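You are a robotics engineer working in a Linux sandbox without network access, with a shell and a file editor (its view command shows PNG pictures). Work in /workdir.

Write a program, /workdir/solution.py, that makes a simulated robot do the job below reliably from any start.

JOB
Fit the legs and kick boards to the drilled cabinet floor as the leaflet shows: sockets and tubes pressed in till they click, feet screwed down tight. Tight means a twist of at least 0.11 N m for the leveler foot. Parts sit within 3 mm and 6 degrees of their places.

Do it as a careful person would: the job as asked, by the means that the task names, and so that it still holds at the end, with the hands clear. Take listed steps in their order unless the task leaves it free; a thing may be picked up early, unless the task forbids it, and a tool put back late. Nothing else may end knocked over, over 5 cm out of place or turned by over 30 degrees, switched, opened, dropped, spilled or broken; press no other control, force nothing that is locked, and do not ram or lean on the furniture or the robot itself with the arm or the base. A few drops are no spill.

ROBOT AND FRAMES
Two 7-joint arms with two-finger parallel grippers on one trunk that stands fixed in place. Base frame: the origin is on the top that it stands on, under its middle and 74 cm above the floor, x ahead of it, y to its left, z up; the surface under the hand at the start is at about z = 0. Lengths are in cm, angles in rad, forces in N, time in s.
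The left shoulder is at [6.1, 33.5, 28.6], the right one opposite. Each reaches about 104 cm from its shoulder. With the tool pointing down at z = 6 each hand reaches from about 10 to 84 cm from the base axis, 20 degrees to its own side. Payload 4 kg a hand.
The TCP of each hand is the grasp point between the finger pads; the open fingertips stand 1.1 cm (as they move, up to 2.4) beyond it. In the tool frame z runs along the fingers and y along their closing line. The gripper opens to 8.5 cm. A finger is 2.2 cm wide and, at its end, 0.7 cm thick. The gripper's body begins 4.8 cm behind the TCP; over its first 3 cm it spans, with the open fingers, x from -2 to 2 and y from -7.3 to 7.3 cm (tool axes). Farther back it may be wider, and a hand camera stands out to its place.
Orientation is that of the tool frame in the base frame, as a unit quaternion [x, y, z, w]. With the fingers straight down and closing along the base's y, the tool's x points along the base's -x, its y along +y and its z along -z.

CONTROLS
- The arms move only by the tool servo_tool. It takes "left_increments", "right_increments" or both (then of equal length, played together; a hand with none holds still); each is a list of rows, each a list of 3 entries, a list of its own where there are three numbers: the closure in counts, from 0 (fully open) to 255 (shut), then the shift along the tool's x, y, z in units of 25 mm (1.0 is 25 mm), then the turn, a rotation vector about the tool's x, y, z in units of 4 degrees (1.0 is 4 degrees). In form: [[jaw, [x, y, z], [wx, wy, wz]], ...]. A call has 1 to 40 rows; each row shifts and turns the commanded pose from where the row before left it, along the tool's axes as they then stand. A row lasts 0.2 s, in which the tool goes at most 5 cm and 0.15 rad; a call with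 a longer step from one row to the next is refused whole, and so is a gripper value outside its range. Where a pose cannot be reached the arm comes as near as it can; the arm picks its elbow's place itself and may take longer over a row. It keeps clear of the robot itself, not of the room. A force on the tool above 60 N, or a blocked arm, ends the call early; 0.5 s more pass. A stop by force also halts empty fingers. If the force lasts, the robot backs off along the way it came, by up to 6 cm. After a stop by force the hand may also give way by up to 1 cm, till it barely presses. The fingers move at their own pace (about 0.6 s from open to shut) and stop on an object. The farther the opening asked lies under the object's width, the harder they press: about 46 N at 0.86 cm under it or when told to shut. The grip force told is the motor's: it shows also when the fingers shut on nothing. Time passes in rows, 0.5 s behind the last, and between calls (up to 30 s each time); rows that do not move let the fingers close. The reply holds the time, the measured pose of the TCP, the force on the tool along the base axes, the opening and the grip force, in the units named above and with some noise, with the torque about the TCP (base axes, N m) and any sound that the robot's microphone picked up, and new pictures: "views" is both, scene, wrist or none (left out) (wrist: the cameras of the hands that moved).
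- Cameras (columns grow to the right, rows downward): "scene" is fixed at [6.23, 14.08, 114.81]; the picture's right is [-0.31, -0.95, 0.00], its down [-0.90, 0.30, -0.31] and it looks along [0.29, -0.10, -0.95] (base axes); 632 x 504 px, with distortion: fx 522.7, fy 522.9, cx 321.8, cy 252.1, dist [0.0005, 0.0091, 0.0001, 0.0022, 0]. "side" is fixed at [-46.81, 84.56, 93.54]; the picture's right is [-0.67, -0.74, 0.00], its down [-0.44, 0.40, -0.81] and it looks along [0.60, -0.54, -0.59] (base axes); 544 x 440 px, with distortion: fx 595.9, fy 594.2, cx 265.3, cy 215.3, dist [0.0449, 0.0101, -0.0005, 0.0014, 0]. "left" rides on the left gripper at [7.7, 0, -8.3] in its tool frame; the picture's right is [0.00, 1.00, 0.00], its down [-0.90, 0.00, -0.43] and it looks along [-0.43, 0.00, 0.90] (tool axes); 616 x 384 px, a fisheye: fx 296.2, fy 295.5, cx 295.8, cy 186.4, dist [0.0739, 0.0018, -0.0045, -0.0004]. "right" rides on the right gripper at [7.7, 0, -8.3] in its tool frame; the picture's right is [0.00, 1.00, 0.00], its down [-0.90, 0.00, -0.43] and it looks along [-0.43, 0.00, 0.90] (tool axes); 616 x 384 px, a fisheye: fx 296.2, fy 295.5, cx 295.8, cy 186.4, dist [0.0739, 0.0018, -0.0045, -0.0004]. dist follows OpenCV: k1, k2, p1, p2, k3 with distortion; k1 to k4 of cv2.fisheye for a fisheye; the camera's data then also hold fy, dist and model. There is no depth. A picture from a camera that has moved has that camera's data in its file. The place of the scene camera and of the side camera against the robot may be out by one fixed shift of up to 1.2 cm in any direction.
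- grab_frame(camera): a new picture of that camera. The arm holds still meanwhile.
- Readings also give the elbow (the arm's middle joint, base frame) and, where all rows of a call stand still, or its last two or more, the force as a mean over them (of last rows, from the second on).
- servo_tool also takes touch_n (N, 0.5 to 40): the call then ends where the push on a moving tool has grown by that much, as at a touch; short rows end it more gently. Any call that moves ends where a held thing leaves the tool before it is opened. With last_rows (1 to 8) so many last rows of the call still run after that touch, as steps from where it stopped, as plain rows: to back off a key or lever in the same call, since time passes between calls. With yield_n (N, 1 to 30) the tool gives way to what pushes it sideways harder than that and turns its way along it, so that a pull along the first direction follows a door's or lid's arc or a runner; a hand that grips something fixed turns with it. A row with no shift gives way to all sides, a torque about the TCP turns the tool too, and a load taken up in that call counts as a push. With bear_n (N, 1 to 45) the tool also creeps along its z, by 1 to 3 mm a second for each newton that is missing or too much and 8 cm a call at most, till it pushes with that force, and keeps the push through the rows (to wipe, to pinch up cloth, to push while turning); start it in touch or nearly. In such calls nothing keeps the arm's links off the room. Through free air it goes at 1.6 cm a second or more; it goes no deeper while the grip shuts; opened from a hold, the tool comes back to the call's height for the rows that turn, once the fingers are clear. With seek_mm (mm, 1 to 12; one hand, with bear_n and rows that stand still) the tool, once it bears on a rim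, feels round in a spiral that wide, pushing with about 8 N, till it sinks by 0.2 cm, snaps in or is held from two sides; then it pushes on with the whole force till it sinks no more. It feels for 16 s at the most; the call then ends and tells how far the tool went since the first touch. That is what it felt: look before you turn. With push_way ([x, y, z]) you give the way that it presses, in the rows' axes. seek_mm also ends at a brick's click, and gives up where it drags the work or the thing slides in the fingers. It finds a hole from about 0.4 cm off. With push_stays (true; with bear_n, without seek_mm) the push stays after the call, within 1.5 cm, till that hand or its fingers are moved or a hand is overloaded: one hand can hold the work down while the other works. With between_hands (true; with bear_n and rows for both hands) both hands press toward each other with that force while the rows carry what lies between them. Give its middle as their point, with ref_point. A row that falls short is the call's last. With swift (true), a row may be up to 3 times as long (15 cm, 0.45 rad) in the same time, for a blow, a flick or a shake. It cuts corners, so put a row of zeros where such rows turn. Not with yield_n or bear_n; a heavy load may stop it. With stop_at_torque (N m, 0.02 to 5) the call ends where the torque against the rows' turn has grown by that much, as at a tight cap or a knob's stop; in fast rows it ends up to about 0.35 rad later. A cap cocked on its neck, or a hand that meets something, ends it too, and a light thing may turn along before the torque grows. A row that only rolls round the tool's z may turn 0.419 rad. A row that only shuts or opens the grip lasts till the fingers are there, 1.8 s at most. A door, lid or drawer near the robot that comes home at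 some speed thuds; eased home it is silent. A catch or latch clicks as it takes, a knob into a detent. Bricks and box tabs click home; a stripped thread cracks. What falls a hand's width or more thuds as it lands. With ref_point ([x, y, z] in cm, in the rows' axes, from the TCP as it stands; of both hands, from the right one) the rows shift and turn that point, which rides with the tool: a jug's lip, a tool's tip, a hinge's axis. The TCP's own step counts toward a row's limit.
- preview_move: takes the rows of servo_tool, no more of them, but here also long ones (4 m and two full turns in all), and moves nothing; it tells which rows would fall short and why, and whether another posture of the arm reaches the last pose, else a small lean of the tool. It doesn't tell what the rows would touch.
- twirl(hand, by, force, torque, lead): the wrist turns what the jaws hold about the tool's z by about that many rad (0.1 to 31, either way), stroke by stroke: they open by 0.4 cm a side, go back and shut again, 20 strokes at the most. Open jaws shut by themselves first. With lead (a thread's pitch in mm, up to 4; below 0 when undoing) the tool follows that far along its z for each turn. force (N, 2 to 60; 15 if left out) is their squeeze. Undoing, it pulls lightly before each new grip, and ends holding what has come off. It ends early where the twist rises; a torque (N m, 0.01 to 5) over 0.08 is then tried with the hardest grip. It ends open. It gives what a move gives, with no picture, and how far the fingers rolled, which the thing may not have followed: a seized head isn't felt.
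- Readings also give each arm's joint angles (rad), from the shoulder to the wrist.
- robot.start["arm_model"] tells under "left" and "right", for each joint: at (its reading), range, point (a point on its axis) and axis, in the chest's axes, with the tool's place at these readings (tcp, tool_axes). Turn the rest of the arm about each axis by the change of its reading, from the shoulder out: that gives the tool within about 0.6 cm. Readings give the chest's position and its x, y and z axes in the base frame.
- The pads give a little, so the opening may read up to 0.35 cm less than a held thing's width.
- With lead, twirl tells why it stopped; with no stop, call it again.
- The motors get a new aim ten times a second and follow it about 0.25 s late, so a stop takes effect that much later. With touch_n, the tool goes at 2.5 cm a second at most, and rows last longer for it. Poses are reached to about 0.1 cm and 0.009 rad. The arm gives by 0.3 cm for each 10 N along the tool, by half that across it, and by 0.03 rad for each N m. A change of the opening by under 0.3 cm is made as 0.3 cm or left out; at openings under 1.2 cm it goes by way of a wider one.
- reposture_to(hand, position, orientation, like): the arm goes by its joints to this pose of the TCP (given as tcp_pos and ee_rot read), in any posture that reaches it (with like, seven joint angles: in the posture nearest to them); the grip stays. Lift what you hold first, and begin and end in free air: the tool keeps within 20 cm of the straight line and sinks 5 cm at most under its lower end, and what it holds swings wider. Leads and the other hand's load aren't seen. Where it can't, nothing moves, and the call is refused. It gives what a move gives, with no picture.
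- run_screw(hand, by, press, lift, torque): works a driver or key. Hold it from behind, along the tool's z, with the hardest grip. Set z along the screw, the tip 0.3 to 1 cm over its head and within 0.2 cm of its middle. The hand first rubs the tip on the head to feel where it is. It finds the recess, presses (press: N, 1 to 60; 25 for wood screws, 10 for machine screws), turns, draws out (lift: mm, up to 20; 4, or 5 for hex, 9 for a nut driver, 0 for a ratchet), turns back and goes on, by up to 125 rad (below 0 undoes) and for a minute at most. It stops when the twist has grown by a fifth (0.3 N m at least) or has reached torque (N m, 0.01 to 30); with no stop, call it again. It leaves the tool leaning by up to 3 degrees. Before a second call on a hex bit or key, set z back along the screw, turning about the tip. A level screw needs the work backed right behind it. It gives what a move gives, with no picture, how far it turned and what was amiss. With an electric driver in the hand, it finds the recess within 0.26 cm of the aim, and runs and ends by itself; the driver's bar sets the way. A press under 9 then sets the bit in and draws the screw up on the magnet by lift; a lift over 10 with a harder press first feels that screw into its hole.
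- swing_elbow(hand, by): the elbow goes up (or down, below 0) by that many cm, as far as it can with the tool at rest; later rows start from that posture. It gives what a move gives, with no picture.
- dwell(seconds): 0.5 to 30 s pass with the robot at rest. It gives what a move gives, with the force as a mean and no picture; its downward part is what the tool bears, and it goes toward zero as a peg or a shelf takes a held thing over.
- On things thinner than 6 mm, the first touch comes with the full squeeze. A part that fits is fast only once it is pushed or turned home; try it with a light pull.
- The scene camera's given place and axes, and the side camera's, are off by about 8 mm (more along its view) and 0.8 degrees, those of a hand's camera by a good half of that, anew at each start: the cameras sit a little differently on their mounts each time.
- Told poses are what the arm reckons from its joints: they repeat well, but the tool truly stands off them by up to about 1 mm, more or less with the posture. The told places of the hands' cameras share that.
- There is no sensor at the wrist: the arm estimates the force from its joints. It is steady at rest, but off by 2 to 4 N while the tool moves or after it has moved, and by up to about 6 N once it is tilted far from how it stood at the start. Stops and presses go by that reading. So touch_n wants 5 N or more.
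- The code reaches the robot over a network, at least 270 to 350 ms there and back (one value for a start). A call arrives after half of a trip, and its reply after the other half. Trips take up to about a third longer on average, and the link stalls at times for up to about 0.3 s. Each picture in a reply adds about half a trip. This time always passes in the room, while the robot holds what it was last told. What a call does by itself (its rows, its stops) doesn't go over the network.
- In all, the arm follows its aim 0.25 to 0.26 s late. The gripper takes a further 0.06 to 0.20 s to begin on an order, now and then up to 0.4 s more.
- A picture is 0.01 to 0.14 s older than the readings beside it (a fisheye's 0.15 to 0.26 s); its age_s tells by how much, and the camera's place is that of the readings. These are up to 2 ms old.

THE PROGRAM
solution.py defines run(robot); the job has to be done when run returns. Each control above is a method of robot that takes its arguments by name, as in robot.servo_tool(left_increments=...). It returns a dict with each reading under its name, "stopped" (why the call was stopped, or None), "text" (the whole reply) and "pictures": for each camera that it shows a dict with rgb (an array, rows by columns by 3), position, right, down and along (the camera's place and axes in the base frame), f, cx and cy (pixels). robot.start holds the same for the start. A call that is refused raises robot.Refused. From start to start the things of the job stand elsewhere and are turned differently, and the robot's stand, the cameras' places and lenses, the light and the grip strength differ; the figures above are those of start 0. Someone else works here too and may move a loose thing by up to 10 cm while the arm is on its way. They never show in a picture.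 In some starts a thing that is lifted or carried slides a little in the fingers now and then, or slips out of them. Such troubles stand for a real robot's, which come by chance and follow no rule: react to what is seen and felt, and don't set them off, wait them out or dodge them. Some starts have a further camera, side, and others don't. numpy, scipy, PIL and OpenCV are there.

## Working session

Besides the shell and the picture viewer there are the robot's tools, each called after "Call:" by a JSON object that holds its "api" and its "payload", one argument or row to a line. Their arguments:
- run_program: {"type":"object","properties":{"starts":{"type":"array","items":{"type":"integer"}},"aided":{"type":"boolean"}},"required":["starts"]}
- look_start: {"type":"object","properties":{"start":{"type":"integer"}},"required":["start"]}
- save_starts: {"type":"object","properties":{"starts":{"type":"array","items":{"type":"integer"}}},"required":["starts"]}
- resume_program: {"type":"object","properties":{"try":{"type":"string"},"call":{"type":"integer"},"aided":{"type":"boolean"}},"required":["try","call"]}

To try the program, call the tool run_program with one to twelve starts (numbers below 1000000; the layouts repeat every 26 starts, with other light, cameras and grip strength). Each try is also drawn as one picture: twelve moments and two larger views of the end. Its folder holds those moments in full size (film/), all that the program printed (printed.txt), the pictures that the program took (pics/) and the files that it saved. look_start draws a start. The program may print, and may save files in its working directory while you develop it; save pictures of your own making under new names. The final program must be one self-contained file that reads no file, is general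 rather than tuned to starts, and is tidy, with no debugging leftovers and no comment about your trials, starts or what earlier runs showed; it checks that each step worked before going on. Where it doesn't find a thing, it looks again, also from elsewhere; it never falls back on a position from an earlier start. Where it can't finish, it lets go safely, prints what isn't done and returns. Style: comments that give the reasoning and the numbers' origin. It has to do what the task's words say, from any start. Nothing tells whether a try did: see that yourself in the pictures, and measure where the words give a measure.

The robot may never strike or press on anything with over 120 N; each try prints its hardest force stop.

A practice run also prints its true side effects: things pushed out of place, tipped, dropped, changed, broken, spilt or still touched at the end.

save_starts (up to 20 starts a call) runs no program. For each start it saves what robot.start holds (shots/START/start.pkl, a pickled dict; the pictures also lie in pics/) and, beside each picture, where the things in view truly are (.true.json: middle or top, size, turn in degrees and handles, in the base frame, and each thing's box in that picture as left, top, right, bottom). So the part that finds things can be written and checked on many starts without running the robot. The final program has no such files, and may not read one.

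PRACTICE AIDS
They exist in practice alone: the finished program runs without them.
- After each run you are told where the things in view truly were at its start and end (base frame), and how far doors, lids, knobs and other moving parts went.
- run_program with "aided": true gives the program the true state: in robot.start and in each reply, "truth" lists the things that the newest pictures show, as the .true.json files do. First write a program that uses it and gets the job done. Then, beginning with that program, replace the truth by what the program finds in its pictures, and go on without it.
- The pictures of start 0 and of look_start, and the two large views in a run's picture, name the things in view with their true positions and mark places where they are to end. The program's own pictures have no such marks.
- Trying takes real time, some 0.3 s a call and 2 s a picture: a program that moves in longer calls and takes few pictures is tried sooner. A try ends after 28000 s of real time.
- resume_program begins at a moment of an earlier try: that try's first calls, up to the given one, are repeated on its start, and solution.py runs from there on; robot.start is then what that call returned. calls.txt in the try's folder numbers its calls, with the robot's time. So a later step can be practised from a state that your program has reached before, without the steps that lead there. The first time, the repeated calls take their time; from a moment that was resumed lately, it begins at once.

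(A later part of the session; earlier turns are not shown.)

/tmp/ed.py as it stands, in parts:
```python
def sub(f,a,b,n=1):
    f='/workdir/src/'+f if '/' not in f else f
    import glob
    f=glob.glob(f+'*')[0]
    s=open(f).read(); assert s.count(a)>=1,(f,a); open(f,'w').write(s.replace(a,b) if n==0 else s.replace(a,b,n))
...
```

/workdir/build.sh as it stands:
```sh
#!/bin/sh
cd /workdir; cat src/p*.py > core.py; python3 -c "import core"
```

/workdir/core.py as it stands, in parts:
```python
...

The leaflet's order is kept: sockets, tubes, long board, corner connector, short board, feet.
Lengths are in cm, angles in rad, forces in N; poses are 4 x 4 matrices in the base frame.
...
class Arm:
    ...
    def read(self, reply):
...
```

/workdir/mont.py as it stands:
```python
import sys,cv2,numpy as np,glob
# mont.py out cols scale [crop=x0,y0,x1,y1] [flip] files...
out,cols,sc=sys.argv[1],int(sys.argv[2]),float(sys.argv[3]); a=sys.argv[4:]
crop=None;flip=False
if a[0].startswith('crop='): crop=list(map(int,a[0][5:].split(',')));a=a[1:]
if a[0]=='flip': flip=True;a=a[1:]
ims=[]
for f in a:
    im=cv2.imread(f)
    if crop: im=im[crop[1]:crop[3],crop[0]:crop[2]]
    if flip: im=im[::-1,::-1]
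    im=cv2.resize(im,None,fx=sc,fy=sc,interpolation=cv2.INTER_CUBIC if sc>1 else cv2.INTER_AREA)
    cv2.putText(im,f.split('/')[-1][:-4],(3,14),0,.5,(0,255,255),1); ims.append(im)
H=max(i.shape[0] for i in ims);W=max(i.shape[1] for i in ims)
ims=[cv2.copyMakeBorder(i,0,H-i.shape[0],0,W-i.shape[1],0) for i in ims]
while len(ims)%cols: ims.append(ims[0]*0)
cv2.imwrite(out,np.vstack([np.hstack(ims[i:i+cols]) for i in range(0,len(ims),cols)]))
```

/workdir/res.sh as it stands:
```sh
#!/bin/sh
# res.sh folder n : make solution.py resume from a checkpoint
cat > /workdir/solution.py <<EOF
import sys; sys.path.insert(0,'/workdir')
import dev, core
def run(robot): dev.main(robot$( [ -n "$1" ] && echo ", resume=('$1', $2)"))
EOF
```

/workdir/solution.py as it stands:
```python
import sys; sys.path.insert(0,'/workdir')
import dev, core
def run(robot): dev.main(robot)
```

```bash
cd /workdir && cat dev.py
```

```text
# development harness: logs every call, keeps checkpoints and picture states
import sys; sys.path.insert(0,'/workdir')
import core, pickle, traceback, re, time
from core import *
np.set_printoptions(precision=2,suppress=True,linewidth=200)
KIND={'drilled cabinet floor':'floor','long kick board':'long board','short kick board':'short board','corner connector':'connector','leveler socket':'socket','leveler tube':'tube','leveler foot':'foot'}
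LOG=open('log.txt','w'); S=dict(n=0,t=0,truth=[],job=None,looks=[],depth=0)
def log(*a): print('  '*S['depth']+' '.join(str(x) for x in a),file=LOG,flush=True)
def rv(p): return Rotation.from_matrix(p[:3,:3]).as_rotvec()/DEG
class Proxy:
    def __init__(s,r): s.r=r; s.start=r.start; s.Refused=r.Refused
    def __getattr__(s,name):
        def f(**k):
            try: r=getattr(s.r,name)(**k)
            except s.Refused as e: log('REFUSED',name,e); raise
            S['n']+=1; S['t']=r.get('t',S['t']); S['last']=(name,k,r)
            if name=='twirl': log('TWIRL',r.get('fingers rolled'),k['torque'],[l for l in r['text'].split('\n') if re.match('fingers|strokes|stopped|heard',l)],[(t['centre'],t['yaw'],t['tilt']) for t in r.get('truth',[]) if t['name']=='leveler foot' and t['centre'][2]>9])
            if 'truth' in r and r['truth']: S['truth']=r['truth']
            return r
        return f
def vs(t):
    c=t.middle()
    if t.kind in BOARDS: c=place(t.pose@shift([0,2.35,4.5]))
    if t.kind=='connector': c=place(t.pose@shift([.4,.4,4.5]))
    T=[u for u in S['truth'] if KIND.get(u['name'])==t.kind]
    s='%s %s tilt %.1f sc %.2f'%(t.kind,c,math.acos(np.clip(t.pose[2,2],-1,1))/DEG,t.score)
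    if T:
        u=min(T,key=lambda u:length(c-u['centre'])); s+=' ERR %s ttilt %s'%(c-u['centre'],u.get('tilt'))
        if t.kind not in ROUND: s+=' dyaw %.1f'%((heading(t.pose)/DEG-u['yaw']+180)%360-180)
    return s
def wrap(cls,name,before=None,after=None,quiet=False):
    if not hasattr(cls,name): return
    f=getattr(cls,name)
    def g(self,*a,**k):
        x=before(self,*a,**k) if before else None
        if not quiet: log('>',name,*[getattr(v,'side',getattr(v,'kind',v if isinstance(v,(str,int,float)) else '')) for v in a]); S['depth']+=1
        try:
            r=f(self,*a,**k)
            if after: after(self,r,x,*a,**k)
            return r
        except Setback as e:
            if not getattr(e,'seen',0): log('!! SETBACK',e); e.seen=1
            raise
        finally:
            if not quiet: S['depth']-=1
    setattr(cls,name,g)
def called(arm,r,x,control,aim,**k):
    rows=k.get(arm.side+'_increments',[]); d=inv(arm.tool)@aim
    o={a:b for a,b in k.items() if a not in(arm.side+'_increments','hand','position','orientation','like','push_way')}
    extra=[l for l in S['last'][2]['text'].split('\n') if re.search('heard|slip|reach|felt|went|sank|stopp|twist|left the',l) and 'increments' not in l]
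    log('#%d %.0fs %s %s%s %s'%(S['n'],S['t'],arm.side[0].upper(),control[:5],len(rows) or '',o or ''),'at',place(arm.tool),'off',place(aim)-place(arm.tool),'F',np.array(S['last'][2][arm.side+'_contact_force']).round(1),'w',arm.width,'q',arm.q.round(1) if control[0]=='r' or control=='twirl' else '',(arm.stopped or '').replace('the force on the tool changed by as much as was asked','TOUCH')[:90],' | '.join(extra)[:300])
wrap(Arm,'call',after=called,quiet=True)
def looked(job,v,x,arm):
    log('#%d look %d'%(S['n'],len(S['looks'])),arm.side)
    cv2.imwrite('look%03d.png'%len(S['looks']),v.rgb[...,::-1].astype(np.uint8))
    S['looks'].append(dict(n=S['n'],side=arm.side,picture={k:w for k,w in S['last'][2]['pictures'][arm.side].items() if k!='rgb'},truth=S['truth'],state=state(job)))
    pickle.dump(S['looks'][-1],open('look%03d.pkl'%(len(S['looks'])-1),'wb'))
def state(job):
    r=job.robot; job.robot=None
    for a in job.arms: a.robot=None
    b=pickle.dumps(job); job.robot=r
    for a in job.arms: a.robot=r
    return b
def restore(b,robot=None):
    job=pickle.loads(b); job.robot=robot
    for a in job.arms: a.robot=robot
    for p in job.things():
        for k,v in vars(Thing('tube',None)).items():
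            if not hasattr(p,k): setattr(p,k,v if k!='home' else p.seat is not None)
    for p in job.parts:
        if p.seat is not None: p.seat=min(SEATS[p.kind],key=lambda s:length(place(s)-place(p.seat)))
    return job
wrap(Job,'look',after=looked,quiet=True)
def checkpoint(job,*a):
    open('state%04d.pkl'%S['n'],'wb').write(state(job)); log('== checkpoint',S['n'],*a,'t',S['t'],'cpu %.0f'%time.process_time())
wrap(Job,'step',before=checkpoint)
wrap(Job,'survey',after=lambda j,r,x:[log(vs(t)) for t in j.things()])
wrap(Job,'choose',after=lambda j,p,x,*a:log('plan',p.arm.side,'cost %.1f grip %.1f'%(p.cost,p.grip.cost),p.part.middle(),'->',p.goal.middle(),'seat' if p.goal.seat is not None else 'STAGE','z',p.pick.tool[:3,2],p.put.tool[:3,2],'open',p.pick.opening,p.put.opening))
wrap(Job,'refit_part',after=lambda j,r,x,p,*a:log('part',vs(p),'moved',p.middle()-x),before=lambda j,p,*a:p.middle(),quiet=True)
wrap(Job,'refit_load',after=lambda j,r,x,a,*b:log('load',vs(a.load),'change',place(a.hold@inv(x)),rv(a.hold@inv(x)).round(1)),before=lambda j,a,*b:a.hold,quiet=True)
wrap(Job,'follow_floor',after=lambda j,r,x,*b:log('floor',r,vs(j.floor),'change',place(j.floor.pose)-place(x),rv(j.floor.pose@inv(x))),before=lambda j,*b:j.floor.pose,quiet=True)
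wrap(Job,'read_ends',after=lambda j,r,x,t,v:abs(t.bore-x)>1e-6 and log('ends %.2f -> %.2f'%(x,t.bore),t.middle(),t.pose[:3,2]),before=lambda j,t,v:t.bore,quiet=True)
wrap(Job,'review',after=lambda j,r,x,*a:[log(vs(t)) for t in j.things() if t.seat is None and t.kind in SEATS])
wrap(Job,'target',after=lambda j,r,x,k,seat,v:log('target',place(inv(j.floor.pose)@r),*[vs(b) for b in j.fitted() if b.kind in BOARDS]) if k=='connector' else 0,quiet=True)
wrap(Job,'over_seat',after=lambda j,r,x,p,*a:log('over',r if r is None else '%.2f'%r,vs(p)),quiet=True)
for n in ('put_away','press','inspect','carry_on','fetch','insert','set_down','screw','recover','find_again','finish','verify'): wrap(Job,n)
def main(robot,resume=None,then=None):
    p=Proxy(robot)
    try:
        if resume:
            folder,n=resume; S['n']=n
            job=restore(open('/workdir/runs/%s/state%04d.pkl'%(folder,n),'rb').read(),p)
            (then or Job.assemble)(job)
        else:
            job=Job(p); (then or Job.run)(job)
    except Exception:
        log(traceback.format_exc()); print(traceback.format_exc()[-600:])
    print('t',S['t'],'calls',S['n'],'cpu %.0f'%time.process_time())
```

```bash
cd /workdir && cat > /tmp/e.py <<'EOF'
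exec(open('/workdir/dev/ed.py').read())
sub('p0',"sockets, tubes, long board, corner connector, short board, feet.","sockets, tubes, long board, short board with corner connector, feet.")
EOF
python3 /tmp/e.py; cat dev/ed.py; ./build.sh; ./res.sh; head -5 core.py
```

```text
def sub(f,a,b,n=1):
    f='/workdir/src/'+f if '/' not in f else f
    import glob
    f=glob.glob(f+'*')[0]
    s=open(f).read(); assert s.count(a)>=1,(f,a); open(f,'w').write(s.replace(a,b) if n==0 else s.replace(a,b,n))
def span(f,a,b,new):
    import glob
    f=glob.glob('/workdir/src/'+f+'*')[0]
    s=open(f).read(); i=s.index(a); j=s.index(b,i) if b else len(s); open(f,'w').write(s[:i]+new+s[j:])
"""Fit legs and kick boards to a drilled cabinet floor with a two-armed robot.

The leaflet's order is kept: sockets, tubes, long board, short board with corner connector, feet.
Lengths are in cm, angles in rad, forces in N; poses are 4 x 4 matrices in the base frame.
"""
```

Call:
{"api": "run_program", "payload": {
  "starts": [0,3,4,8],
  "aided": true
}}

```text
start 0: the program ran to its end; ended at 907 s after 342 calls; force stops 0; side effects: none; picture: runs/015_start0/film.png
truly, at the start (base frame, cm): drilled cabinet floor middle [26.2, 2.4, 0.9], turned 88.0 degrees; long kick board middle [35.4, 45.5, 4.5], turned -36.0 degrees; short kick board middle [37.5, 30.2, 4.5], turned 180.0 degrees; corner connector middle [36.9, 23.9, 4.5], turned -124.0 degrees; leveler socket middle [25.3, -22.6, 2.2], turned 46.0 degrees; leveler socket middle [35.7, -42.6, 2.1], turned 89.0 degrees; leveler socket middle [41.8, -19.5, 2.3], turned -90.0 degrees; leveler socket middle [50.4, -19.5, 2.3], turned -90.0 degrees; leveler tube middle [5.1, -20.8, 1.4], turned -64.0 degrees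; leveler tube middle [45.8, 0.3, 1.4], turned 138.0 degrees; leveler tube middle [45.9, -41.3, 1.4], turned -36.0 degrees; leveler tube middle [53.8, -31.4, 4.6], turned 49.0 degrees; leveler foot middle [55.0, -39.9, 1.7], turned -106.0 degrees; leveler foot middle [45.2, -30.8, 1.7], turned 144.0 degrees; leveler foot middle [8.2, -10.1, 1.7], turned -164.0 degrees; leveler foot middle [24.5, -47.3, 1.7], turned 69.0 degrees
truly, at the end (base frame, cm): drilled cabinet floor middle [26.1, 2.4, 0.9], turned 88.0 degrees; long kick board middle [35.4, 45.5, 4.5], turned -36.0 degrees; short kick board middle [37.5, 30.2, 4.5], turned 180.0 degrees; corner connector middle [36.9, 23.9, 4.5], turned -124.0 degrees; leveler socket middle [33.2, -7.4, 2.7], turned 25.0 degrees; leveler socket middle [19.0, 12.1, 2.7], turned -32.0 degrees; leveler socket middle [18.2, -6.8, 2.7], turned -77.0 degrees; leveler socket middle [34.0, 11.6, 2.7], turned 103.0 degrees; leveler tube middle [20.6, -0.1, 3.2], turned -177.0 degrees; leveler tube middle [34.0, 11.6, 6.9], turned -31.0 degrees; leveler tube middle [19.0, 12.1, 6.9], turned -32.0 degrees; leveler tube middle [33.2, -7.4, 6.9], turned 32.0 degrees; leveler foot middle [55.0, -39.9, 1.7], turned -106.0 degrees; leveler foot middle [45.2, -30.8, 1.7], turned 144.0 degrees; leveler foot middle [8.2, -10.1, 1.7], turned -164.0 degrees; leveler foot middle [24.5, -47.3, 1.7], turned 69.0 degrees
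Setback: a tube is not where it was.
Setback: a tube is not where it was.
Setback: a tube is not where it was.
Setback: a tube is not where it was.
Setback: a tube is not where it was.
Setback: a tube is not where it was.
Setback: a tube is not where it was.
Setback: a tube is not where it was.
Setback: a tube is not where it was.
Setback: a tube is not where it was.
Setback: a tube is not where it was.
Giving up: a tube cannot be fitted.
Not fitted: 1 x tube, 1 x long board, 1 x short board, 1 x connector, 4 x foot.
t 907.3 calls 342 cpu 55

start 3: the program ran to its end; ended at 312 s after 157 calls; force stops 0; side effects: plinth socket0 is still touched; picture: runs/015_start3/film.png
truly, at the start (base frame, cm): drilled cabinet floor middle [36.8, -0.9, 0.9], turned -84.0 degrees; long kick board middle [35.5, 48.4, 4.5], turned -42.0 degrees; short kick board middle [38.7, 28.5, 4.5], turned 18.0 degrees; corner connector middle [16.6, 23.7, 4.5], turned 9.0 degrees; leveler socket middle [43.3, -22.6, 2.3], turned 76.0 degrees; leveler socket middle [7.1, -9.4, 2.1], turned 90.0 degrees; leveler socket middle [55.7, -26.1, 2.1], turned -105.0 degrees; leveler socket middle [42.9, -46.8, 2.1], turned -29.0 degrees; leveler tube middle [22.7, -45.7, 1.4], turned -15.0 degrees; leveler tube middle [17.0, -33.4, 1.4], turned 134.0 degrees; leveler tube middle [15.5, -39.3, 4.6], turned -117.0 degrees; leveler tube middle [43.1, -38.7, 1.4], turned -180.0 degrees; leveler foot middle [27.0, -31.2, 1.7], turned 95.0 degrees; leveler foot middle [33.2, -35.0, 1.9], turned -90.0 degrees; leveler foot middle [32.9, -46.2, 1.7], turned 28.0 degrees; leveler foot middle [50.4, -35.0, 1.9], turned -90.0 degrees
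truly, at the end (base frame, cm): drilled cabinet floor middle [36.4, -0.5, 0.9], turned -82.0 degrees; long kick board middle [35.5, 48.4, 4.5], turned -42.0 degrees; short kick board middle [38.7, 28.5, 4.5], turned 18.0 degrees; corner connector middle [16.6, 23.7, 4.5], turned 9.0 degrees; leveler socket middle [24.9, 56.6, 41.5], turned -82.0 degrees; leveler socket middle [7.1, -9.4, 2.1], turned 90.0 degrees; leveler socket middle [55.7, -26.1, 2.1], turned -105.0 degrees; leveler socket middle [42.9, -46.8, 2.1], turned -29.0 degrees; leveler tube middle [22.7, -45.7, 1.4], turned -15.0 degrees; leveler tube middle [17.0, -33.4, 1.4], turned 134.0 degrees; leveler tube middle [15.5, -39.3, 4.6], turned -117.0 degrees; leveler tube middle [43.1, -38.7, 1.4], turned -180.0 degrees; leveler foot middle [27.0, -31.2, 1.7], turned 95.0 degrees; leveler foot middle [33.2, -35.0, 1.9], turned -90.0 degrees; leveler foot middle [32.9, -46.2, 1.7], turned 28.0 degrees; leveler foot middle [50.4, -35.0, 1.9], turned -90.0 degrees
Setback: a socket does not go in.
Setback: there is no place to set a socket down.
Setback: there is no place to set a socket down.
Setback: there is no place to set a socket down.
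Setback: there is no place to set a socket down.
Setback: there is no place to set a socket down.
Setback: there is no place to set a socket down.
Setback: there is no place to set a socket down.
Setback: there is no place to set a socket down.
Setback: there is no place to set a socket down.
Setback: there is no place to set a socket down.
Setback: there is no place to set a socket down.
Giving up: a socket cannot be fitted.
In clearing up: there is no place to set a socket down.
Not fitted: 4 x socket, 4 x tube, 1 x long board, 1 x short board, 1 x connector, 4 x foot.
t 311.6 calls 157 cpu 28

start 4: the program ran to its end; ended at 369 s after 158 calls; force stops 0; side effects: none; picture: runs/015_start4/film.png
truly, at the start (base frame, cm): drilled cabinet floor middle [36.0, 20.1, 0.9], turned -90.0 degrees; long kick board middle [33.0, 55.8, 4.5], turned -41.0 degrees; short kick board middle [37.5, 40.2, 4.5], turned 180.0 degrees; corner connector middle [16.0, 20.5, 4.5], turned -70.0 degrees; leveler socket middle [8.3, -23.4, 2.1], turned 12.0 degrees; leveler socket middle [16.6, -33.0, 2.1], turned -40.0 degrees; leveler socket middle [47.4, -3.8, 2.1], turned 177.0 degrees; leveler socket middle [55.4, -17.9, 2.1], turned -14.0 degrees; leveler tube middle [36.7, -34.4, 1.4], turned -138.0 degrees; leveler tube middle [29.9, -13.7, 1.4], turned -180.0 degrees; leveler tube middle [10.6, 3.7, 1.4], turned -56.0 degrees; leveler tube middle [9.9, -12.1, 1.4], turned 99.0 degrees; leveler foot middle [44.2, -32.3, 1.7], turned -99.0 degrees; leveler foot middle [33.2, -25.0, 1.9], turned -90.0 degrees; leveler foot middle [41.8, -25.0, 1.9], turned -90.0 degrees; leveler foot middle [54.0, -35.1, 1.7], turned 89.0 degrees
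truly, at the end (base frame, cm): drilled cabinet floor middle [36.1, 20.1, 0.9], turned -90.0 degrees; long kick board middle [33.0, 55.8, 4.5], turned -41.0 degrees; short kick board middle [37.5, 40.2, 4.5], turned 180.0 degrees; corner connector middle [16.0, 20.5, 4.5], turned -70.0 degrees; leveler socket middle [28.6, 29.7, 2.7], turned -43.0 degrees; leveler socket middle [43.6, 29.6, 2.7], turned -85.0 degrees; leveler socket middle [43.5, 10.6, 2.7], turned 176.0 degrees; leveler socket middle [28.5, 10.7, 2.7], turned 16.0 degrees; leveler tube middle [36.7, -34.4, 1.4], turned -138.0 degrees; leveler tube middle [34.9, 7.0, 3.2], turned -180.0 degrees; leveler tube middle [28.5, 10.7, 6.9], turned -120.0 degrees; leveler tube middle [9.9, -12.1, 1.4], turned 99.0 degrees; leveler foot middle [44.2, -32.3, 1.7], turned -99.0 degrees; leveler foot middle [33.2, -25.0, 1.9], turned -90.0 degrees; leveler foot middle [41.8, -25.0, 1.9], turned -90.0 degrees; leveler foot middle [54.0, -35.1, 1.7], turned 89.0 degrees
 File "/workdir/core.py", line 1540, in step
    self.set_down(plan.arm, plan.goal, plan.put)
    ~~~~~~~~~~~~~^^^^^^^^^^^^^^^^^^^^^^^^^^^^^^^
  File "/workdir/dev.py", line 38, in g
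    r=f(self,*a,**k)
  File "/workdir/core.py", line 1667, in set_down
    self.refit_load(arm, self.look(arm))
    ~~~~~~~~~~~~~~~^^^^^^^^^^^^^^^^^^^^^
  File "/workdir/dev.py", line 38, in g
    r=f(self,*a,**k)
  File "/workdir/core.py", line 1648, in refit_load
    part.pose = arm.tool @ arm.hold
    ^^^^^^^^^
AttributeError: 'NoneType' object has no attribute 'pose' and no __dict__ for setting new attributes

t 368.0 calls 158 cpu 26

start 8: the program ran to its end; ended at 1416 s after 436 calls; force stops 0; side effects: none; picture: runs/015_start8/film.png
truly, at the start (base frame, cm): drilled cabinet floor middle [28.9, -4.4, 0.9], turned -48.0 degrees; long kick board middle [5.5, 19.2, 4.5], turned -135.0 degrees; short kick board middle [13.7, 13.4, 4.5], turned 54.0 degrees; corner connector middle [35.8, -27.1, 4.5], turned 41.0 degrees; leveler socket middle [8.6, -16.0, 2.1], turned -173.0 degrees; leveler socket middle [18.6, -39.6, 2.1], turned 167.0 degrees; leveler socket middle [52.5, -24.4, 2.3], turned 46.0 degrees; leveler socket middle [56.5, -13.5, 2.3], turned -45.0 degrees; leveler tube middle [26.1, -31.1, 1.4], turned 31.0 degrees; leveler tube middle [50.0, -31.3, 4.6], turned -45.0 degrees; leveler tube middle [55.0, -47.2, 1.4], turned -84.0 degrees; leveler tube middle [42.5, -19.6, 1.4], turned 137.0 degrees; leveler foot middle [68.3, -29.5, 1.7], turned 55.0 degrees; leveler foot middle [35.2, -56.1, 1.7], turned 172.0 degrees; leveler foot middle [36.8, -45.0, 1.7], turned -150.0 degrees; leveler foot middle [70.2, -20.7, 1.7], turned -20.0 degrees
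truly, at the end (base frame, cm): drilled cabinet floor middle [28.6, -5.1, 0.9], turned -52.0 degrees; long kick board middle [22.1, -11.6, 6.3], turned -52.0 degrees; short kick board middle [22.8, 4.5, 6.3], turned -142.0 degrees; corner connector middle [12.0, -1.5, 6.3], turned -53.0 degrees; leveler socket middle [40.4, -8.0, 2.7], turned -149.0 degrees; leveler socket middle [16.9, -2.1, 2.7], turned 36.0 degrees; leveler socket middle [28.8, 7.0, 2.7], turned 59.0 degrees; leveler socket middle [28.5, -17.2, 2.7], turned -22.0 degrees; leveler tube middle [16.9, -2.1, 6.9], turned -19.0 degrees; leveler tube middle [40.4, -8.0, 6.9], turned 38.0 degrees; leveler tube middle [28.5, -17.2, 6.9], turned 81.0 degrees; leveler tube middle [28.8, 7.0, 6.9], turned -115.0 degrees; leveler foot middle [28.8, 7.0, 11.6], turned 102.0 degrees; leveler foot middle [40.4, -8.0, 11.6], turned -112.0 degrees; leveler foot middle [28.5, -17.2, 11.5], turned 83.0 degrees; leveler foot middle [16.9, -2.1, 11.6], turned -95.0 degrees
Setback: a tube is not where it was.
Setback: the hand met something on its way to a tube.
All parts are fitted.
t 1415.6 calls 436 cpu 45
```

```bash
cd /workdir; grep -n "SETBACK" runs/015_start0/log.txt | head -3; grep -n "checkpoint" runs/015_start0/log.txt | head -14 | tr '\n' ';'; echo; awk '/SETBACK/{exit} {a[NR]=$0} END{for(i=NR-45;i<=NR;i++)print a[i]}' runs/015_start0/log.txt | sed -e 's/  */ /g' | cut -c1-220
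```

```text
349:    !! SETBACK a tube is not where it was
403:  !! SETBACK a tube is not where it was
429:  !! SETBACK a tube is not where it was
47:== checkpoint 24 socket t 82.0 cpu 17;74:== checkpoint 41 socket t 128.9 cpu 17;101:== checkpoint 58 socket t 159.3 cpu 18;129:== checkpoint 76 socket t 198.9 cpu 19;158:== checkpoint 95 tube t 239.5 cpu 19;213:== checkpoint 130 tube t 322.5 cpu 21;257:== checkpoint 160 tube t 393.6 cpu 23;302:== checkpoint 189 tube t 460.1 cpu 24;339:== checkpoint 212 tube t 513.5 cpu 27;393:== checkpoint 239 tube t 604.8 cpu 32;423:== checkpoint 249 tube t 631.4 cpu 34;448:== checkpoint 257 tube t 653.2 cpu 35;470:== checkpoint 264 tube t 672.9 cpu 37;524:== checkpoint 291 tube t 763.5 cpu 44;
 #190 468s R repos at [ 23.22 -29.23 20.3 ] off [-0.04 0.02 0.01] F [ 1.5 2.1 -0.5] w 4.25 q [-0. -0. -0.2 2.3 -0.1 1.1 0.4] 
 #191 471s R repos at [ 18.05 -31.03 16.39] off [-0.02 0.01 0.02] F [-0.1 1.7 0.5] w 4.25 q [-0.2 0.1 0. 2.4 -0.2 1. -0.2] 
 #192 look 41 right
 ends 0.08 -> 0.09 [ 5.11 -20.91 1.4 ] [ 0.44 -0.9 0.02]
 part tube [ 5.11 -20.91 1.4 ] tilt 89.0 sc 0.66 ERR [ 0.01 -0.11 0. ] ttilt 90 moved [ 0.06 -0.02 0. ]
 #193 472s R repos at [ 18.23 -30.98 16.39] off [-0.09 0.02 0.03] F [0.3 1.7 0.5] w 4.25 q [-0.2 0.1 0. 2.4 -0.2 1. -0.2] 
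 #194 look 42 right
 ends 0.09 -> 0.10 [ 5.08 -20.9 1.41] [ 0.45 -0.89 0.02]
 part tube [ 5.08 -20.9 1.41] tilt 88.9 sc 0.67 ERR [-0.02 -0.1 0.01] ttilt 90 moved [-0.03 0.01 0. ]
 #195 476s R repos at [ 24.6 -56.34 43.42] off [0.04 0.05 0. ] F [-0.3 0. -1.5] w 4.25 q [-0.8 -0.1 0.1 1.6 0. 1.6 -0. ] 
 #196 481s L repos at [46.1 25.87 25.71] off [-0.02 0.03 -0.03] F [0.8 0.5 0.8] w 5.08 q [ 0. 0.3 -0.5 1.8 0.5 1.1 1.2] 
 #197 485s L repos at [ 3.64 -12.21 12.07] off [ 0.06 -0.03 -0. ] F [ 0.2 -0.7 -0.1] w 5.08 q [ 0.9 0.7 -1. 2. 1. 0.7 2.3] 
 #198 look 43 left
 part tube [ 5.09 -20.89 1.4 ] tilt 88.9 sc 0.55 ERR [-0.01 -0.09 0. ] ttilt 90 moved [ 0.01 0.01 -0.01]
 > choose tube
 plan left cost 6.8 grip 0.5 [ 5.09 -20.89 1.4 ] -> [26.22 2.45 3.15] STAGE z [ 0.12 -0.25 -0.96] [ 0.26 -0. -0.97] open 5.4 4.199999999999999
 > fetch 
 #199 489s L servo1 at [ 3.69 -12.2 12.07] off [ 0.01 -0.04 -0. ] F [ 0.2 -0.6 0.1] w 5.36 q 
 #200 492s L repos at [ 5.28 -21.25 9.83] off [ 0. -0.02 0.04] F [0.3 0.8 0.8] w 5.36 q [ 1.3 0.7 -0.7 1.7 0.9 0.8 1.8] 
 #201 look 44 left
 part tube [ 5.22 -20.89 1.39] tilt 88.4 sc 0.64 ERR [ 0.12 -0.09 -0.01] ttilt 90 moved [ 0.12 -0. -0.01]
 #202 494s L servo3 at [ 5.35 -21.25 6.36] off [ 0.05 -0.02 0. ] F [-0.1 0.2 -0.4] w 5.36 q 
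 #203 496s L servo7 {'touch_n': 8} at [ 5.44 -21.25 2.82] off [-0.04 -0.02 0.04] F [0.7 0.3 1.5] w 5.36 q 
 #204 498s L servo1 at [ 5.43 -21.27 2.83] off [-0.03 0. 0.03] F [0.6 0.1 1.5] w 2.81 q 
 #205 499s L servo4 at [ 5.39 -21.28 9.94] off [ 0.01 0.01 -0.08] F [-0.6 -1.8 -1.7] w 2.81 q 
 > set_down left tube 
 #206 502s L repos at [26.65 2.48 14.59] off [ 0.03 -0.03 0.02] F [-0.3 -0.3 0. ] w 2.81 q [ 0.6 0.4 -0.7 2.1 0.8 0.8 1.3] 
 #207 504s L repos at [26.64 2.46 8.58] off [ 0.04 -0.01 0.03] F [-0.3 -1.5 0.8] w 2.81 q [ 0.7 0.5 -0.6 2.2 1. 0.7 1. ] 
 #208 look 45 left
 ends 0.10 -> 0.40 [26.24 2.41 7.15] [-1. -0.01 0.01]
 load tube [26.24 2.41 7.15] tilt 89.3 sc 0.53 ERR [ 0.04 0.01 -0.05] ttilt 92 change [ 1.61 -0.05 2.51] [ -0.4 -179. -0.1]
 #209 509s L servo27 {'touch_n': 8} at [26.46 3.04 6.19] off [-0.62 0.52 -2.93] F [-1.7 -2.1 -0.8] w 2.81 q stopped in row 15 (left hand): TOUCH; the commanded pose now lies on the row's line, as fa stopped in row 15 (le
 #210 510s L servo15 {'touch_n': 6} at [26.45 3.05 6.19] off [ 0.01 -0.01 -1.5 ] F [-1.9 -2.3 -1.1] w 2.81 q stopped in row 5 (left hand): TOUCH; the commanded pose now lies on the row's line, as far stopped in row 5 (le
 #211 512s L servo1 at [26.45 3.05 6.18] off [0. 0. 0.01] F [-1.8 -2.3 -1.5] w 4.19 q 
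 #212 514s L servo4 at [26.47 3.05 13.2 ] off [-0.02 0. -0.01] F [-0.1 -1.7 -3.6] w 4.19 q 
== checkpoint 212 tube t 513.5 cpu 27
> step tube
 > choose tube
 plan left cost 1.2 grip 0.0 [25.18 2.29 6.29] -> [18.38 -6.76 6.83] seat z [-0.02 0.42 -0.91] [-0. -0. -1.] open 5.4 4.199999999999999
 > fetch 
 #213 515s L servo1 at [26.39 3.03 13.17] off [0.06 0.02 0.02] F [ 0.2 -1.6 -2.8] w 5.4 q 
 #214 518s L repos at [20.47 -3.63 24.32] off [-0.05 0.01 -0.01] F [-1.4 -0.6 -1.2] w 5.4 q [ 0.5 0.6 -0.5 1.6 -0.4 1.4 1. ] 
 #215 521s L repos at [25.23 1.06 16. ] off [ 0.02 0.01 -0.02] F [-0.5 -2.2 -0.7] w 5.4 q [ 1.1 0.6 -0. 1.6 0.2 1.3 0.3] 
 #216 look 46 left
 part tube [25.18 2.29 6.29] tilt 24.6 sc 0.00 ERR [4.58 2.39 3.09] ttilt 90 moved [0. 0. 0.]
```

```bash
cd /workdir && cat > ctx.sh <<'EOF'
#!/bin/sh
# ctx.sh RUN PATTERN before after [nth] [cols]
n=$(grep -n -- "$2" runs/$1/log.txt | sed -n "${5:-1}p" | cut -d: -f1)
sed -n "$((n-$3)),$((n+$4))p" runs/$1/log.txt | sed -e 's/stopped in row \([0-9]*\) ([a-z]* hand): TOUCH.*/TOUCH r\1/' -e 's/  */ /g' -e 's/\[ /[/g' -e 's/ \]/]/g' -e "s/'touch_n'/t/" -e 's/ q $//' | cut -c1-${6:-190}
EOF
chmod +x ctx.sh; ./ctx.sh 015_start3 "> choose" 22 42
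```

```text
 ends 0.00 -> 0.12 [15.41 -39.43 4.51] [0.01 -0.01 1.]
 floor [36.62 -0.91 0.9] tilt 0.0 sc 0.00 ERR [-0.18 -0.01 -0.] ttilt 0 dyaw 0.6
 racks [37.45 -27.51 0.9] tilt 0.0 sc 0.64
 leaflet [54.76 3.68 6.8] tilt 0.0 sc 0.67
 leaflet [31.53 -94.75 6.8] tilt 0.0 sc 0.64
 long board [35.36 48.39 4.45] tilt 0.0 sc 0.44 ERR [-0.14 -0.01 -0.05] ttilt 0 dyaw -0.4
 short board [38.44 28.44 4.56] tilt 0.0 sc 0.40 ERR [-0.26 -0.06 0.06] ttilt 0 dyaw 0.0
 foot [50.25 -35.03 1.71] tilt 0.3 sc 0.69 ERR [-0.15 -0.03 -0.19] ttilt 0
 socket [43. -46.81 2.02] tilt 1.0 sc 0.68 ERR [0.1 -0.01 -0.08] ttilt 0
 foot [33.13 -35.03 1.77] tilt 2.5 sc 0.68 ERR [-0.07 -0.03 -0.13] ttilt 0
 socket [43.23 -22.64 2.26] tilt 1.1 sc 0.68 ERR [-0.07 -0.04 -0.04] ttilt 0
 foot [32.87 -46.08 1.64] tilt 3.0 sc 0.66 ERR [-0.03 0.12 -0.06] ttilt 0
 tube [22.67 -45.77 1.28] tilt 89.3 sc 0.66 ERR [-0.03 -0.07 -0.12] ttilt 90
 tube [16.94 -33.48 1.27] tilt 90.8 sc 0.62 ERR [-0.06 -0.08 -0.13] ttilt 90
 foot [26.99 -31.24 1.71] tilt 3.4 sc 0.62 ERR [-0.01 -0.04 0.01] ttilt 5
 tube [43.14 -38.63 1.42] tilt 89.4 sc 0.62 ERR [0.04 0.07 0.02] ttilt 90
 tube [15.41 -39.43 4.51] tilt 0.7 sc 0.60 ERR [-0.09 -0.13 -0.09] ttilt 0
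 socket [6.86 -9.51 1.91] tilt 0.6 sc 0.59 ERR [-0.24 -0.11 -0.19] ttilt 0
 socket [55.65 -26.04 2.14] tilt 29.5 sc 0.59 ERR [-0.05 0.06 0.04] ttilt 29
 connector [16.4 23.69 4.5] tilt 0.0 sc 0.48 ERR [-0.2 -0.01 0.] ttilt 0 dyaw -4.0
== checkpoint 24 socket t 68.6 cpu 18
> step socket
 > choose socket
 plan left cost 1.0 grip 0.0 [43.23 -22.64 2.26] -> [42.98 9.39 2.7] seat z [-0.02 -0.01 -1.] [-0. 0. -1.] open 6.300000000000001 5.1
 > fetch 
 #25 87s L servo1 at [17.13 15.16 34.19] off [0.01 -0.01 0.01] F [0.6 -0.8 -0.7] w 6.32
 #26 92s L repos at [43.26 -22.61 11.28] off [0. -0.01 0.05] F [0.6 0.9 0.] w 6.32 q [1. 1. -0. 0.8 0. 1.3 1.6] 
 #27 look 8 left
 part socket [43.24 -22.21 2.32] tilt 0.3 sc 0.64 ERR [-0.06 0.39 0.02] ttilt 0 moved [0.01 0.43 0.07]
 #28 93s L servo3 at [43.19 -22.25 7.91] off [0.05 0.03 -0.02] F [1.3 0.4 1.] w 6.32
 #29 96s L servo7 {t: 8} at [43.2 -22.21 4.38] off [0.04 -0.01 0.01] F [0.3 0.2 -0.5] w 6.32
 #30 97s L servo1 at [43.2 -22.23 4.43] off [0.04 0.01 -0.04] F [0.8 0.4 -0.6] w 3.8
 #31 99s L servo4 at [43.24 -22.12 11.39] off [-0. -0.1 0.] F [1.1 0.8 -0.5] w 3.8
 > insert left 
 #32 106s L repos at [42.97 9.36 8.02] off [0.01 0.03 -0.05] F [0.4 -0.1 -0.2] w 3.8 q [0.6 0.6 0. 1.9 -0. 0.7 -0.4] 
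 #33 look 9 left
 floor True floor [36.51 -1. 0.9] tilt 0.1 sc 0.88 ERR [-0.29 -0.1 -0.] ttilt 0 dyaw 0.2 change [-0.1 -0.09 -0.] [0.09 -0.08 -0.39]
 load socket [43.25 9.12 6.56] tilt 5.0 sc 0.33 ERR [0.05 -0.18 0.66] ttilt 1 change [0.53 0.18 -0.63] [-0.3 -5.3 0.]
 #34 107s L servo2 at [42.55 9.51 5.83] off [-0.01 -0.02 0.02] F [-0.5 -0.2 -0.4] w 3.8
 #35 110s L servo11 {t: 6} at [42.64 9.49 5.04] off [-0.1 0. -0.69] F [2. 0.6 2.7] w 3.8 q TOUCH r9
 #36 111s L servo1 at [42.52 9.52 5.78] off [0.12 -0.03 -0.04] F [-1.1 0.8 0.5] w 3.8
 #37 look 10 left
 floor True floor [36.49 -1.03 0.92] tilt 0.1 sc 0.82 ERR [-0.21 -0.13 0.02] ttilt 0 dyaw 0.3 change [-0.02 -0.04 0.02] [-0.01 -0.05 0.09]
 load socket [42.87 9.26 4.35] tilt 0.1 sc 0.48 ERR [-0.13 -0.14 0.65] ttilt 5 change [-0.06 0.03 -0.01] [0.1 0. 0.]
 #38 113s L servo1 at [42.42 9.55 5.86] off [0.14 -0.07 0.02] F [1. 1.2 0.7] w 3.8
 #39 114s L servo1 at [42.62 9.45 5.86] off [0.09 -0.03 0.03] F [0.1 0.6 -0.7] w 3.8
 #40 116s L servo11 {t: 6} at [42.59 9.46 5.05] off [-0.03 0.02 -0.67] F [0.8 1.4 0.8] w 3.8 q TOUCH r9
 #41 117s L servo1 at [42.52 9.45 5.74] off [0.07 0.01 0.01] F [0.1 1.7 0.2] w 3.8
 #42 look 11 left
 floor True floor [36.42 -1.06 0.9] tilt 0.1 sc 0.82 ERR [-0.28 -0.16 0.] ttilt 0 dyaw 0.3 change [-0.07 -0.03 -0.02] [-0.01 0.01 0.08]
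 load socket [42.81 9.17 4.31] tilt 0.3 sc 0.48 ERR [-0.09 -0.13 0.61] ttilt 5 change [-0.06 0.03 -0.] [0.1 0.1 0.]
 #43 119s L servo1 at [42.56 9.43 5.82] off [0.11 0.05 0.04] F [0.4 1.7 0.1] w 3.8
 #44 120s L servo1 at [42.59 9.44 5.85] off [0.18 0.09 0.05] F [-1. 0.7 1.2] w 3.8
 #45 123s L servo11 {t: 6} at [42.69 9.48 5.02] off [-0.02 0. -0.66] F [3.8 0.2 -0.3] w 3.8 q TOUCH r11
 #46 124s L servo1 at [42.61 9.49 5.68] off [0.08 -0.01 0.04] F [0.9 0.3 -0.2] w 3.8
 #47 look 12 left
 floor True floor [36.5 -1.03 0.92] tilt 0.1 sc 0.80 ERR [-0.3 -0.13 0.02] ttilt 0 dyaw 0.3 change [0.08 0.04 0.01] [-0. 0.01 -0.06]
 load socket [42.97 9.18 4.26] tilt 0.2 sc 0.51 ERR [-0.13 -0.22 0.66] ttilt 4 change [0.07 0.02 -0.] [0. -0.1 0.]
 #48 126s L servo1 at [42.45 9.61 5.88] off [0.04 0.05 -0.02] F [1.3 0.2 1.1] w 3.8
 #49 128s L servo10 {t: 6} at [42.52 9.6 5.01] off [-0.03 0.06 -0.65] F [0.6 -1. 2.6] w 3.8 q TOUCH r8
 #50 129s L servo1 at [42.45 9.64 5.66] off [0.07 -0.04 0.05] F [0.6 1.1 -0.7] w 3.8
 #51 look 13 left
 floor True floor [36.36 -0.99 0.89] tilt 0.1 sc 0.80 ERR [-0.34 -0.19 -0.01] ttilt 0 dyaw -0.3 change [-0.13 0.04 -0.02] [0.02 -0. 0.38]
 load socket [42.79 9.3 4.25] tilt 0.2 sc 0.51 ERR [-0.11 -0.2 0.65] ttilt 3 change [-0.01 0.03 -0.01] [-0.1 0.1 0.]
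 #52 131s L servo1 at [42.33 9.59 5.8] off [-0.03 -0.05 0.03] F [3.2 -0.2 -0.4] w 3.8
```

```bash
cd /workdir && ./ctx.sh 015_start4 "Traceback" 24 0; echo; ./ctx.sh 015_start8 "SETBACK" 8 3;  ./ctx.sh 015_start8 "SETBACK" 10 3 2
```

```text
 #143 339s L servo1 at [27.78 9.51 11.31] off [0.01 0. 0.02] F [1.1 1.7 2.3] w 4.23
 #144 340s L servo4 at [27.84 9.8 17.13] off [-0.05 -0.29 1.2] F [-0.5 1.7 0.2] w 4.23
 #145 342s L servo1 at [27.78 9.56 18.29] off [0.01 -0.05 0.04] F [0.3 0.9 -1.2] w 4.23
 #146 look 33 left
 floor True floor [36.11 20.3 0.92] tilt 0.1 sc 0.79 ERR [0.01 0.2 0.02] ttilt 0 dyaw -0.5 change [0.01 0.02 -0.02] [0.05 -0.05 -0.04]
== checkpoint 146 tube t 341.5 cpu 24
> step tube
 > choose tube
 plan left cost 8.8 grip 3.2 [29.8 -13.13 1.5] -> [36.11 20.3 3.22] STAGE z [-0.01 0. -1.] [0. -0. -1.] open 5.4 4.199999999999999
 > fetch 
 #147 345s L servo1 at [27.81 9.51 18.27] off [-0.02 0. 0.06] F [-0.6 1.7 -0.9] w 5.43
 #148 351s L repos at [28.96 -13.15 11.09] off [0.02 0.03 0.02] F [0.5 0.3 0.4] w 5.43 q [1.1 0.7 0. 1.5 -0. 0.9 -1.1] 
 #149 look 34 left
 part tube [29.85 -13.15 1.51] tilt 89.4 sc 0.45 ERR [-0.05 0.55 0.11] ttilt 90 moved [0.05 -0.02 0.01]
 #150 352s L servo3 at [29.03 -13.1 7.66] off [-0. -0.05 -0.04] F [-0.7 -0.9 0.1] w 5.43
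 #151 355s L servo7 {t: 8} at [29. -13.14 4.09] off [0.03 -0.01 0.03] F [0.3 1. 0.3] w 5.43
 #152 357s L servo1 at [29.03 -13.19 4.25] off [-0. 0.04 -0.13] F [0.2 1.1 2.2] w 2.41
 #153 358s L servo4 at [28.96 -13.12 11.14] off [0.07 -0.03 -0.02] F [1.3 -1.8 -2.5] w 2.35
 > set_down left tube 
 #154 360s L repos at [28.99 -13.1 17.2] off [0.02 -0.05 -0.05] F [-0.6 -1.2 0.2] w 2.35 q [1.1 0.6 0. 1.5 -0. 1.1 -1.1] 
 !! SETBACK a tube has slipped out of the fingers
 #156 365s L repos at [34.67 4.42 10.56] off [0.02 0.02 0.01] F [1. 0.4 -1.1] w 0.0 q [1.1 0.6 0.6 1.8 -0.4 0.9 -1.9] 
 #157 368s L repos at [36.94 20.36 9.77] off [0.02 -0.06 0.05] F [0.3 -0.2 -0.1] w 0.0 q [1.2 0.6 1.1 2.2 -0.8 0.8 -2.7] 
 #158 look 35 left
Traceback (most recent call last):

 > choose tube
 plan right cost 2.0 grip 0.5 [54.98 -47.18 1.37] -> [29.5 -16.47 6.81] seat z [-0.08 0.69 -0.72] [-0.69 -0.14 -0.71] open 5.4 4.199999999999999
 > fetch 
 #142 320s R servo1 at [55.94 -36.36 11.07] off [0.01 0.01 0.01] F [2.8 0.9 -2.6] w 5.44
 #143 323s R repos at [59.72 -38.07 20.58] off [0.05 0.03 0.] F [0.3 1.6 0.3] w 5.44 q [-0.1 0.7 -0. 1.2 0.1 1.4 1.8] 
 #144 326s R repos at [55.26 -49.37 9.69] off [-0.03 0.05 0.04] F [2.2 1.9 -0.6] w 5.44 q [-0.6 1.1 0. 1. -0.5 1.6 2.5] 
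 #145 look 32 right
 part tube [54.98 -47.18 1.37] tilt 89.0 sc 0.00 ERR [4.58 5.72 -0.03] ttilt 90 moved [0. 0. 0.]
 !! SETBACK a tube is not where it was
> recover
 #146 329s R servo4 at [55.23 -49.35 16.75] off [-0. 0.03 -0.02] F [2.1 1.8 -2.3] w 5.44
 > review 
 > fetch 
 #194 437s L servo1 at [24.66 56.32 43.4] off [-0.01 -0.03 0.02] F [-0.1 1. 1.6] w 5.36
 #195 442s R repos at [44.02 -27.12 29.17] off [-0.04 0.03 0.02] F [2.2 1.3 -0.1] w 4.19 q [-0.2 0.4 0. 1.6 -0.4 1.5 1.3] 
 #196 447s R repos at [24.6 -56.27 43.43] off [0.04 -0.02 -0.02] F [1.5 -0.6 -1.2] w 4.19 q [-0.9 -0.1 0. 1.6 0. 1.6 -0.] 
 #197 450s L repos at [54.98 9.95 55.48] off [-0.03 -0. 0.01] F [0.8 1.7 1.4] w 5.36 q [0.1 0.4 -0.6 0.6 0.1 1.7 0.9] 
 #198 454s L repos at [27.74 -30.27 10.36] off [0.03 0.03 0.09] F [0.2 1.7 2.2] w 5.36 q [0.8 1.1 -0.5 0.9 -0. 1.2 1.5] 
 #199 look 43 left
 part tube [26.16 -30.99 1.4] tilt 89.2 sc 0.69 ERR [0.06 0.11 -0.] ttilt 90 moved [0.09 0.29 0.01]
 #200 456s L servo3 at [27.91 -29.99 7.] off [-0.04 0.03 -0.04] F [0. 1.1 2.6] w 5.36
 #201 458s L servo7 {t: 8} at [28. -30.02 4.26] off [-0.13 0.06 -0.8] F [-0.7 -0.4 2.5] w 5.36 q TOUCH r7
 !! SETBACK the hand met something on its way to a tube
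> recover
 #202 460s L servo4 at [27.96 -29.92 11.25] off [0.04 -0.1 0.01] F [0.7 1.2 0.9] w 5.36
 > review 
```

```bash
cd /workdir && head -28 runs/015_start3/log.txt | sed -e 's/  */ /g' | cut -c1-150; grep -c look runs/015_start3/log.txt; for s in 0 4 8; do sed -n '1,/checkpoint/p' runs/015_start$s/log.txt | grep -c " look "; done
```

```text
> survey
 #1 1s L servo2 at [33.52 2.94 34.95] off [ 0.01 -0.08 0.05] F [-0.2 -1.3 0.9] w 8.52 q 
 #2 3s R servo4 at [ 38.94 -48.27 35.05] off [-0.04 -0.02 -0.05] F [ 1.2 0.9 -0.8] w 8.52 q 
 #3 10s L repos at [24.62 56.3 43.44] off [ 0.02 -0. -0.02] F [ 0.1 -0.3 1.3] w 8.52 q [-0.8 -0.1 0. 1.6 0. 1.6 -0. ] 
 #4 13s R repos at [ 29.92 -52.29 34.14] off [0.01 0.01 0.04] F [ 0. 0.5 -0.4] w 8.52 q [-0.3 0.2 0. 1.7 0.3 1.6 -2.3] 
 #5 look 0 right
 #6 20s R repos at [ 33.74 -59.34 38.19] off [ 0.01 -0. -0.02] F [-0.5 1.2 0.5] w 8.52 q [-0.6 0.1 0.1 1.6 0.1 1.4 -0.5] 
 #7 23s R repos at [ 34.69 -41.36 34.21] off [-0. -0.01 -0.02] F [-0.6 0.9 -0.1] w 8.52 q [-0.4 -0.3 0. 2.1 -0.1 0.9 0.2] 
 #8 look 1 right
 #9 26s R repos at [ 39.04 -13.58 34.21] off [ 0.01 -0.06 -0.02] F [0.7 0.6 0.3] w 8.52 q [-0. -0.1 -0.5 2. -0.1 0.9 0.1] 
 #10 look 2 right
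 #11 29s R repos at [ 37.44 -22.35 46.76] off [ 0.06 -0.02 -0.06] F [0.9 0.3 0.3] w 8.52 q [ 0. -0.5 -0.4 2. 0.3 0.8 0.6] 
 #12 33s R repos at [ 17.16 -15.14 34.23] off [-0.03 -0. -0.03] F [-0.2 -0.2 -0.4] w 8.52 q [ 0.3 -0.3 0. 2.1 -0.4 1.4 1.7] 
 #13 look 3 right
 #14 40s R repos at [ 24.65 -56.27 43.4 ] off [0.01 0.01 0.02] F [-0.5 0.8 -0.6] w 8.52 q [-0.8 -0.1 0.1 1.6 0. 1.6 -0. ] 
 #15 47s L repos at [29.94 52.29 34.22] off [-0.02 -0.02 -0.04] F [ 0. -0.3 0.4] w 8.52 q [-0.4 0.2 -0. 1.6 0.3 1.6 -2.3] 
 #16 look 4 left
 #17 54s L repos at [32. 38.47 52.3 ] off [-0.03 0.03 0.05] F [0.6 0.5 0.9] w 8.52 q [-0.5 -0.4 -0.4 1.6 0.2 1.5 -0.6] 
 #18 57s L repos at [34.68 41.37 34.16] off [-0.01 0.01 0.02] F [ 1.1 -0.2 1.1] w 8.52 q [-0.3 -0.3 0. 2.1 -0.1 0.9 0.2] 
 #19 look 5 left
 #20 61s L repos at [39.02 13.63 34.14] off [0.02 0.04 0.04] F [ 0.6 1.4 -0.6] w 8.52 q [ 0.5 -0.1 -0. 2. 0. 0.9 -0. ] 
 #21 look 6 left
 #22 66s L repos at [21.43 -3.5 48.95] off [ 0. -0.03 0.04] F [ 2.1 -1.3 -0.4] w 8.52 q [ 0.7 -0.2 -0. 1.7 -0.7 1.3 1.1] 
 #23 69s L repos at [17.14 15.2 34.2 ] off [-0. -0.05 0. ] F [ 0.7 -0.8 -0.9] w 8.52 q [ 0.3 -0.3 0. 2.1 -0.4 1.4 1.7] 
 #24 look 7 left
 ends 0.00 -> 0.12 [ 15.41 -39.43 4.51] [ 0.01 -0.01 1. ]
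 floor [36.62 -0.91 0.9 ] tilt 0.0 sc 0.00 ERR [-0.18 -0.01 -0. ] ttilt 0 dyaw 0.6
 racks [ 37.45 -27.51 0.9 ] tilt 0.0 sc 0.64
45
8
8
8
```

```bash
cd /workdir && ls; ls runs | tail -30 | tr '\n' ' '; sed -n '1,/checkpoint/p' runs/014_start0/log.txt | grep -B1 " look " | grep -v '^--' | sed -e 's/  */ /g' | cut -c1-70 | paste - - 
```

```text
__pycache__
build.sh
cam.py
collect.py
core.py
ctx.sh
dev
dev.py
devlib.py
kin.py
layouts.py
lg.sh
mont.py
pics
rect.py
res.sh
runs
shots
solution.py
src
start0
survey.py
survey2.py
v
xlib.py
009_start116 010_start117 010_start118 010_start119 010_start120 010_start121 010_start122 010_start123 010_start124 010_start125 010_start126 010_start127 010_start128 011_start0 011_start2 011_start9 012_start0 012_start10 012_start13 012_start2 012_start7 012_start9 013_start7 014_start0 014_start2 014_start9 015_start0 015_start3 015_start4 015_start8  #4 25s R repos at [ 29.98 -52.29 34.21] off [-0.04 0.01 -0.02] [-0.1 	 #5 look 0 right
 #7 35s R repos at [ 34.73 -41.36 34.22] off [-0.05 -0.02 -0.02] [-0. 	 #8 look 1 right
 #9 39s R repos at [ 39.02 -13.6 34.21] off [ 0.03 -0.06 -0.02] [0.2 0	 #10 look 2 right
 #12 47s R repos at [ 17.12 -15.15 34.19] off [0.03 0. 0.02] [ 0. -0.1	 #13 look 3 right
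 #15 62s L repos at [29.9 52.29 34.25] off [ 0.02 -0.01 -0.06] [-0.1 -	 #16 look 4 left
 #18 72s L repos at [34.68 41.39 34.21] off [-0. -0.01 -0.02] [-0. 0. 	 #19 look 5 left
 #20 76s L repos at [39.05 13.62 34.1 ] off [-0. 0.05 0.09] [-0.2 0.1 	 #21 look 6 left
 #23 84s L repos at [17.17 15.17 34.18] off [-0.03 -0.02 0.02] [ 0. -0	 #24 look 7 left
```

```bash
cd /workdir && sed -n '150,158p' runs/015_start4/calls.txt | cut -c1-260; ls runs/015_start4 | grep -v look | tr '\n' ' '; python3 mont.py v/a.png 2 1 runs/015_start4/look034.png runs/015_start4/look035.png runs/015_start0/look046.png runs/015_start0/look047.png runs/015_start8/look043.png runs/015_start3/look009.png
```

```text
150 352.5 s servo_tool
151 354.7 s servo_tool
152 356.6 s servo_tool
153 358.2 s servo_tool
154 359.7 s reposture_to
155 363.2 s reposture_to
156 364.8 s reposture_to
157 368.0 s reposture_to
158 368.3 s grab_frame
calls.txt film film.png log.txt pics printed.txt solution.py state0025.pkl state0042.pkl state0060.pkl state0081.pkl state0103.pkl state0146.pkl 
```

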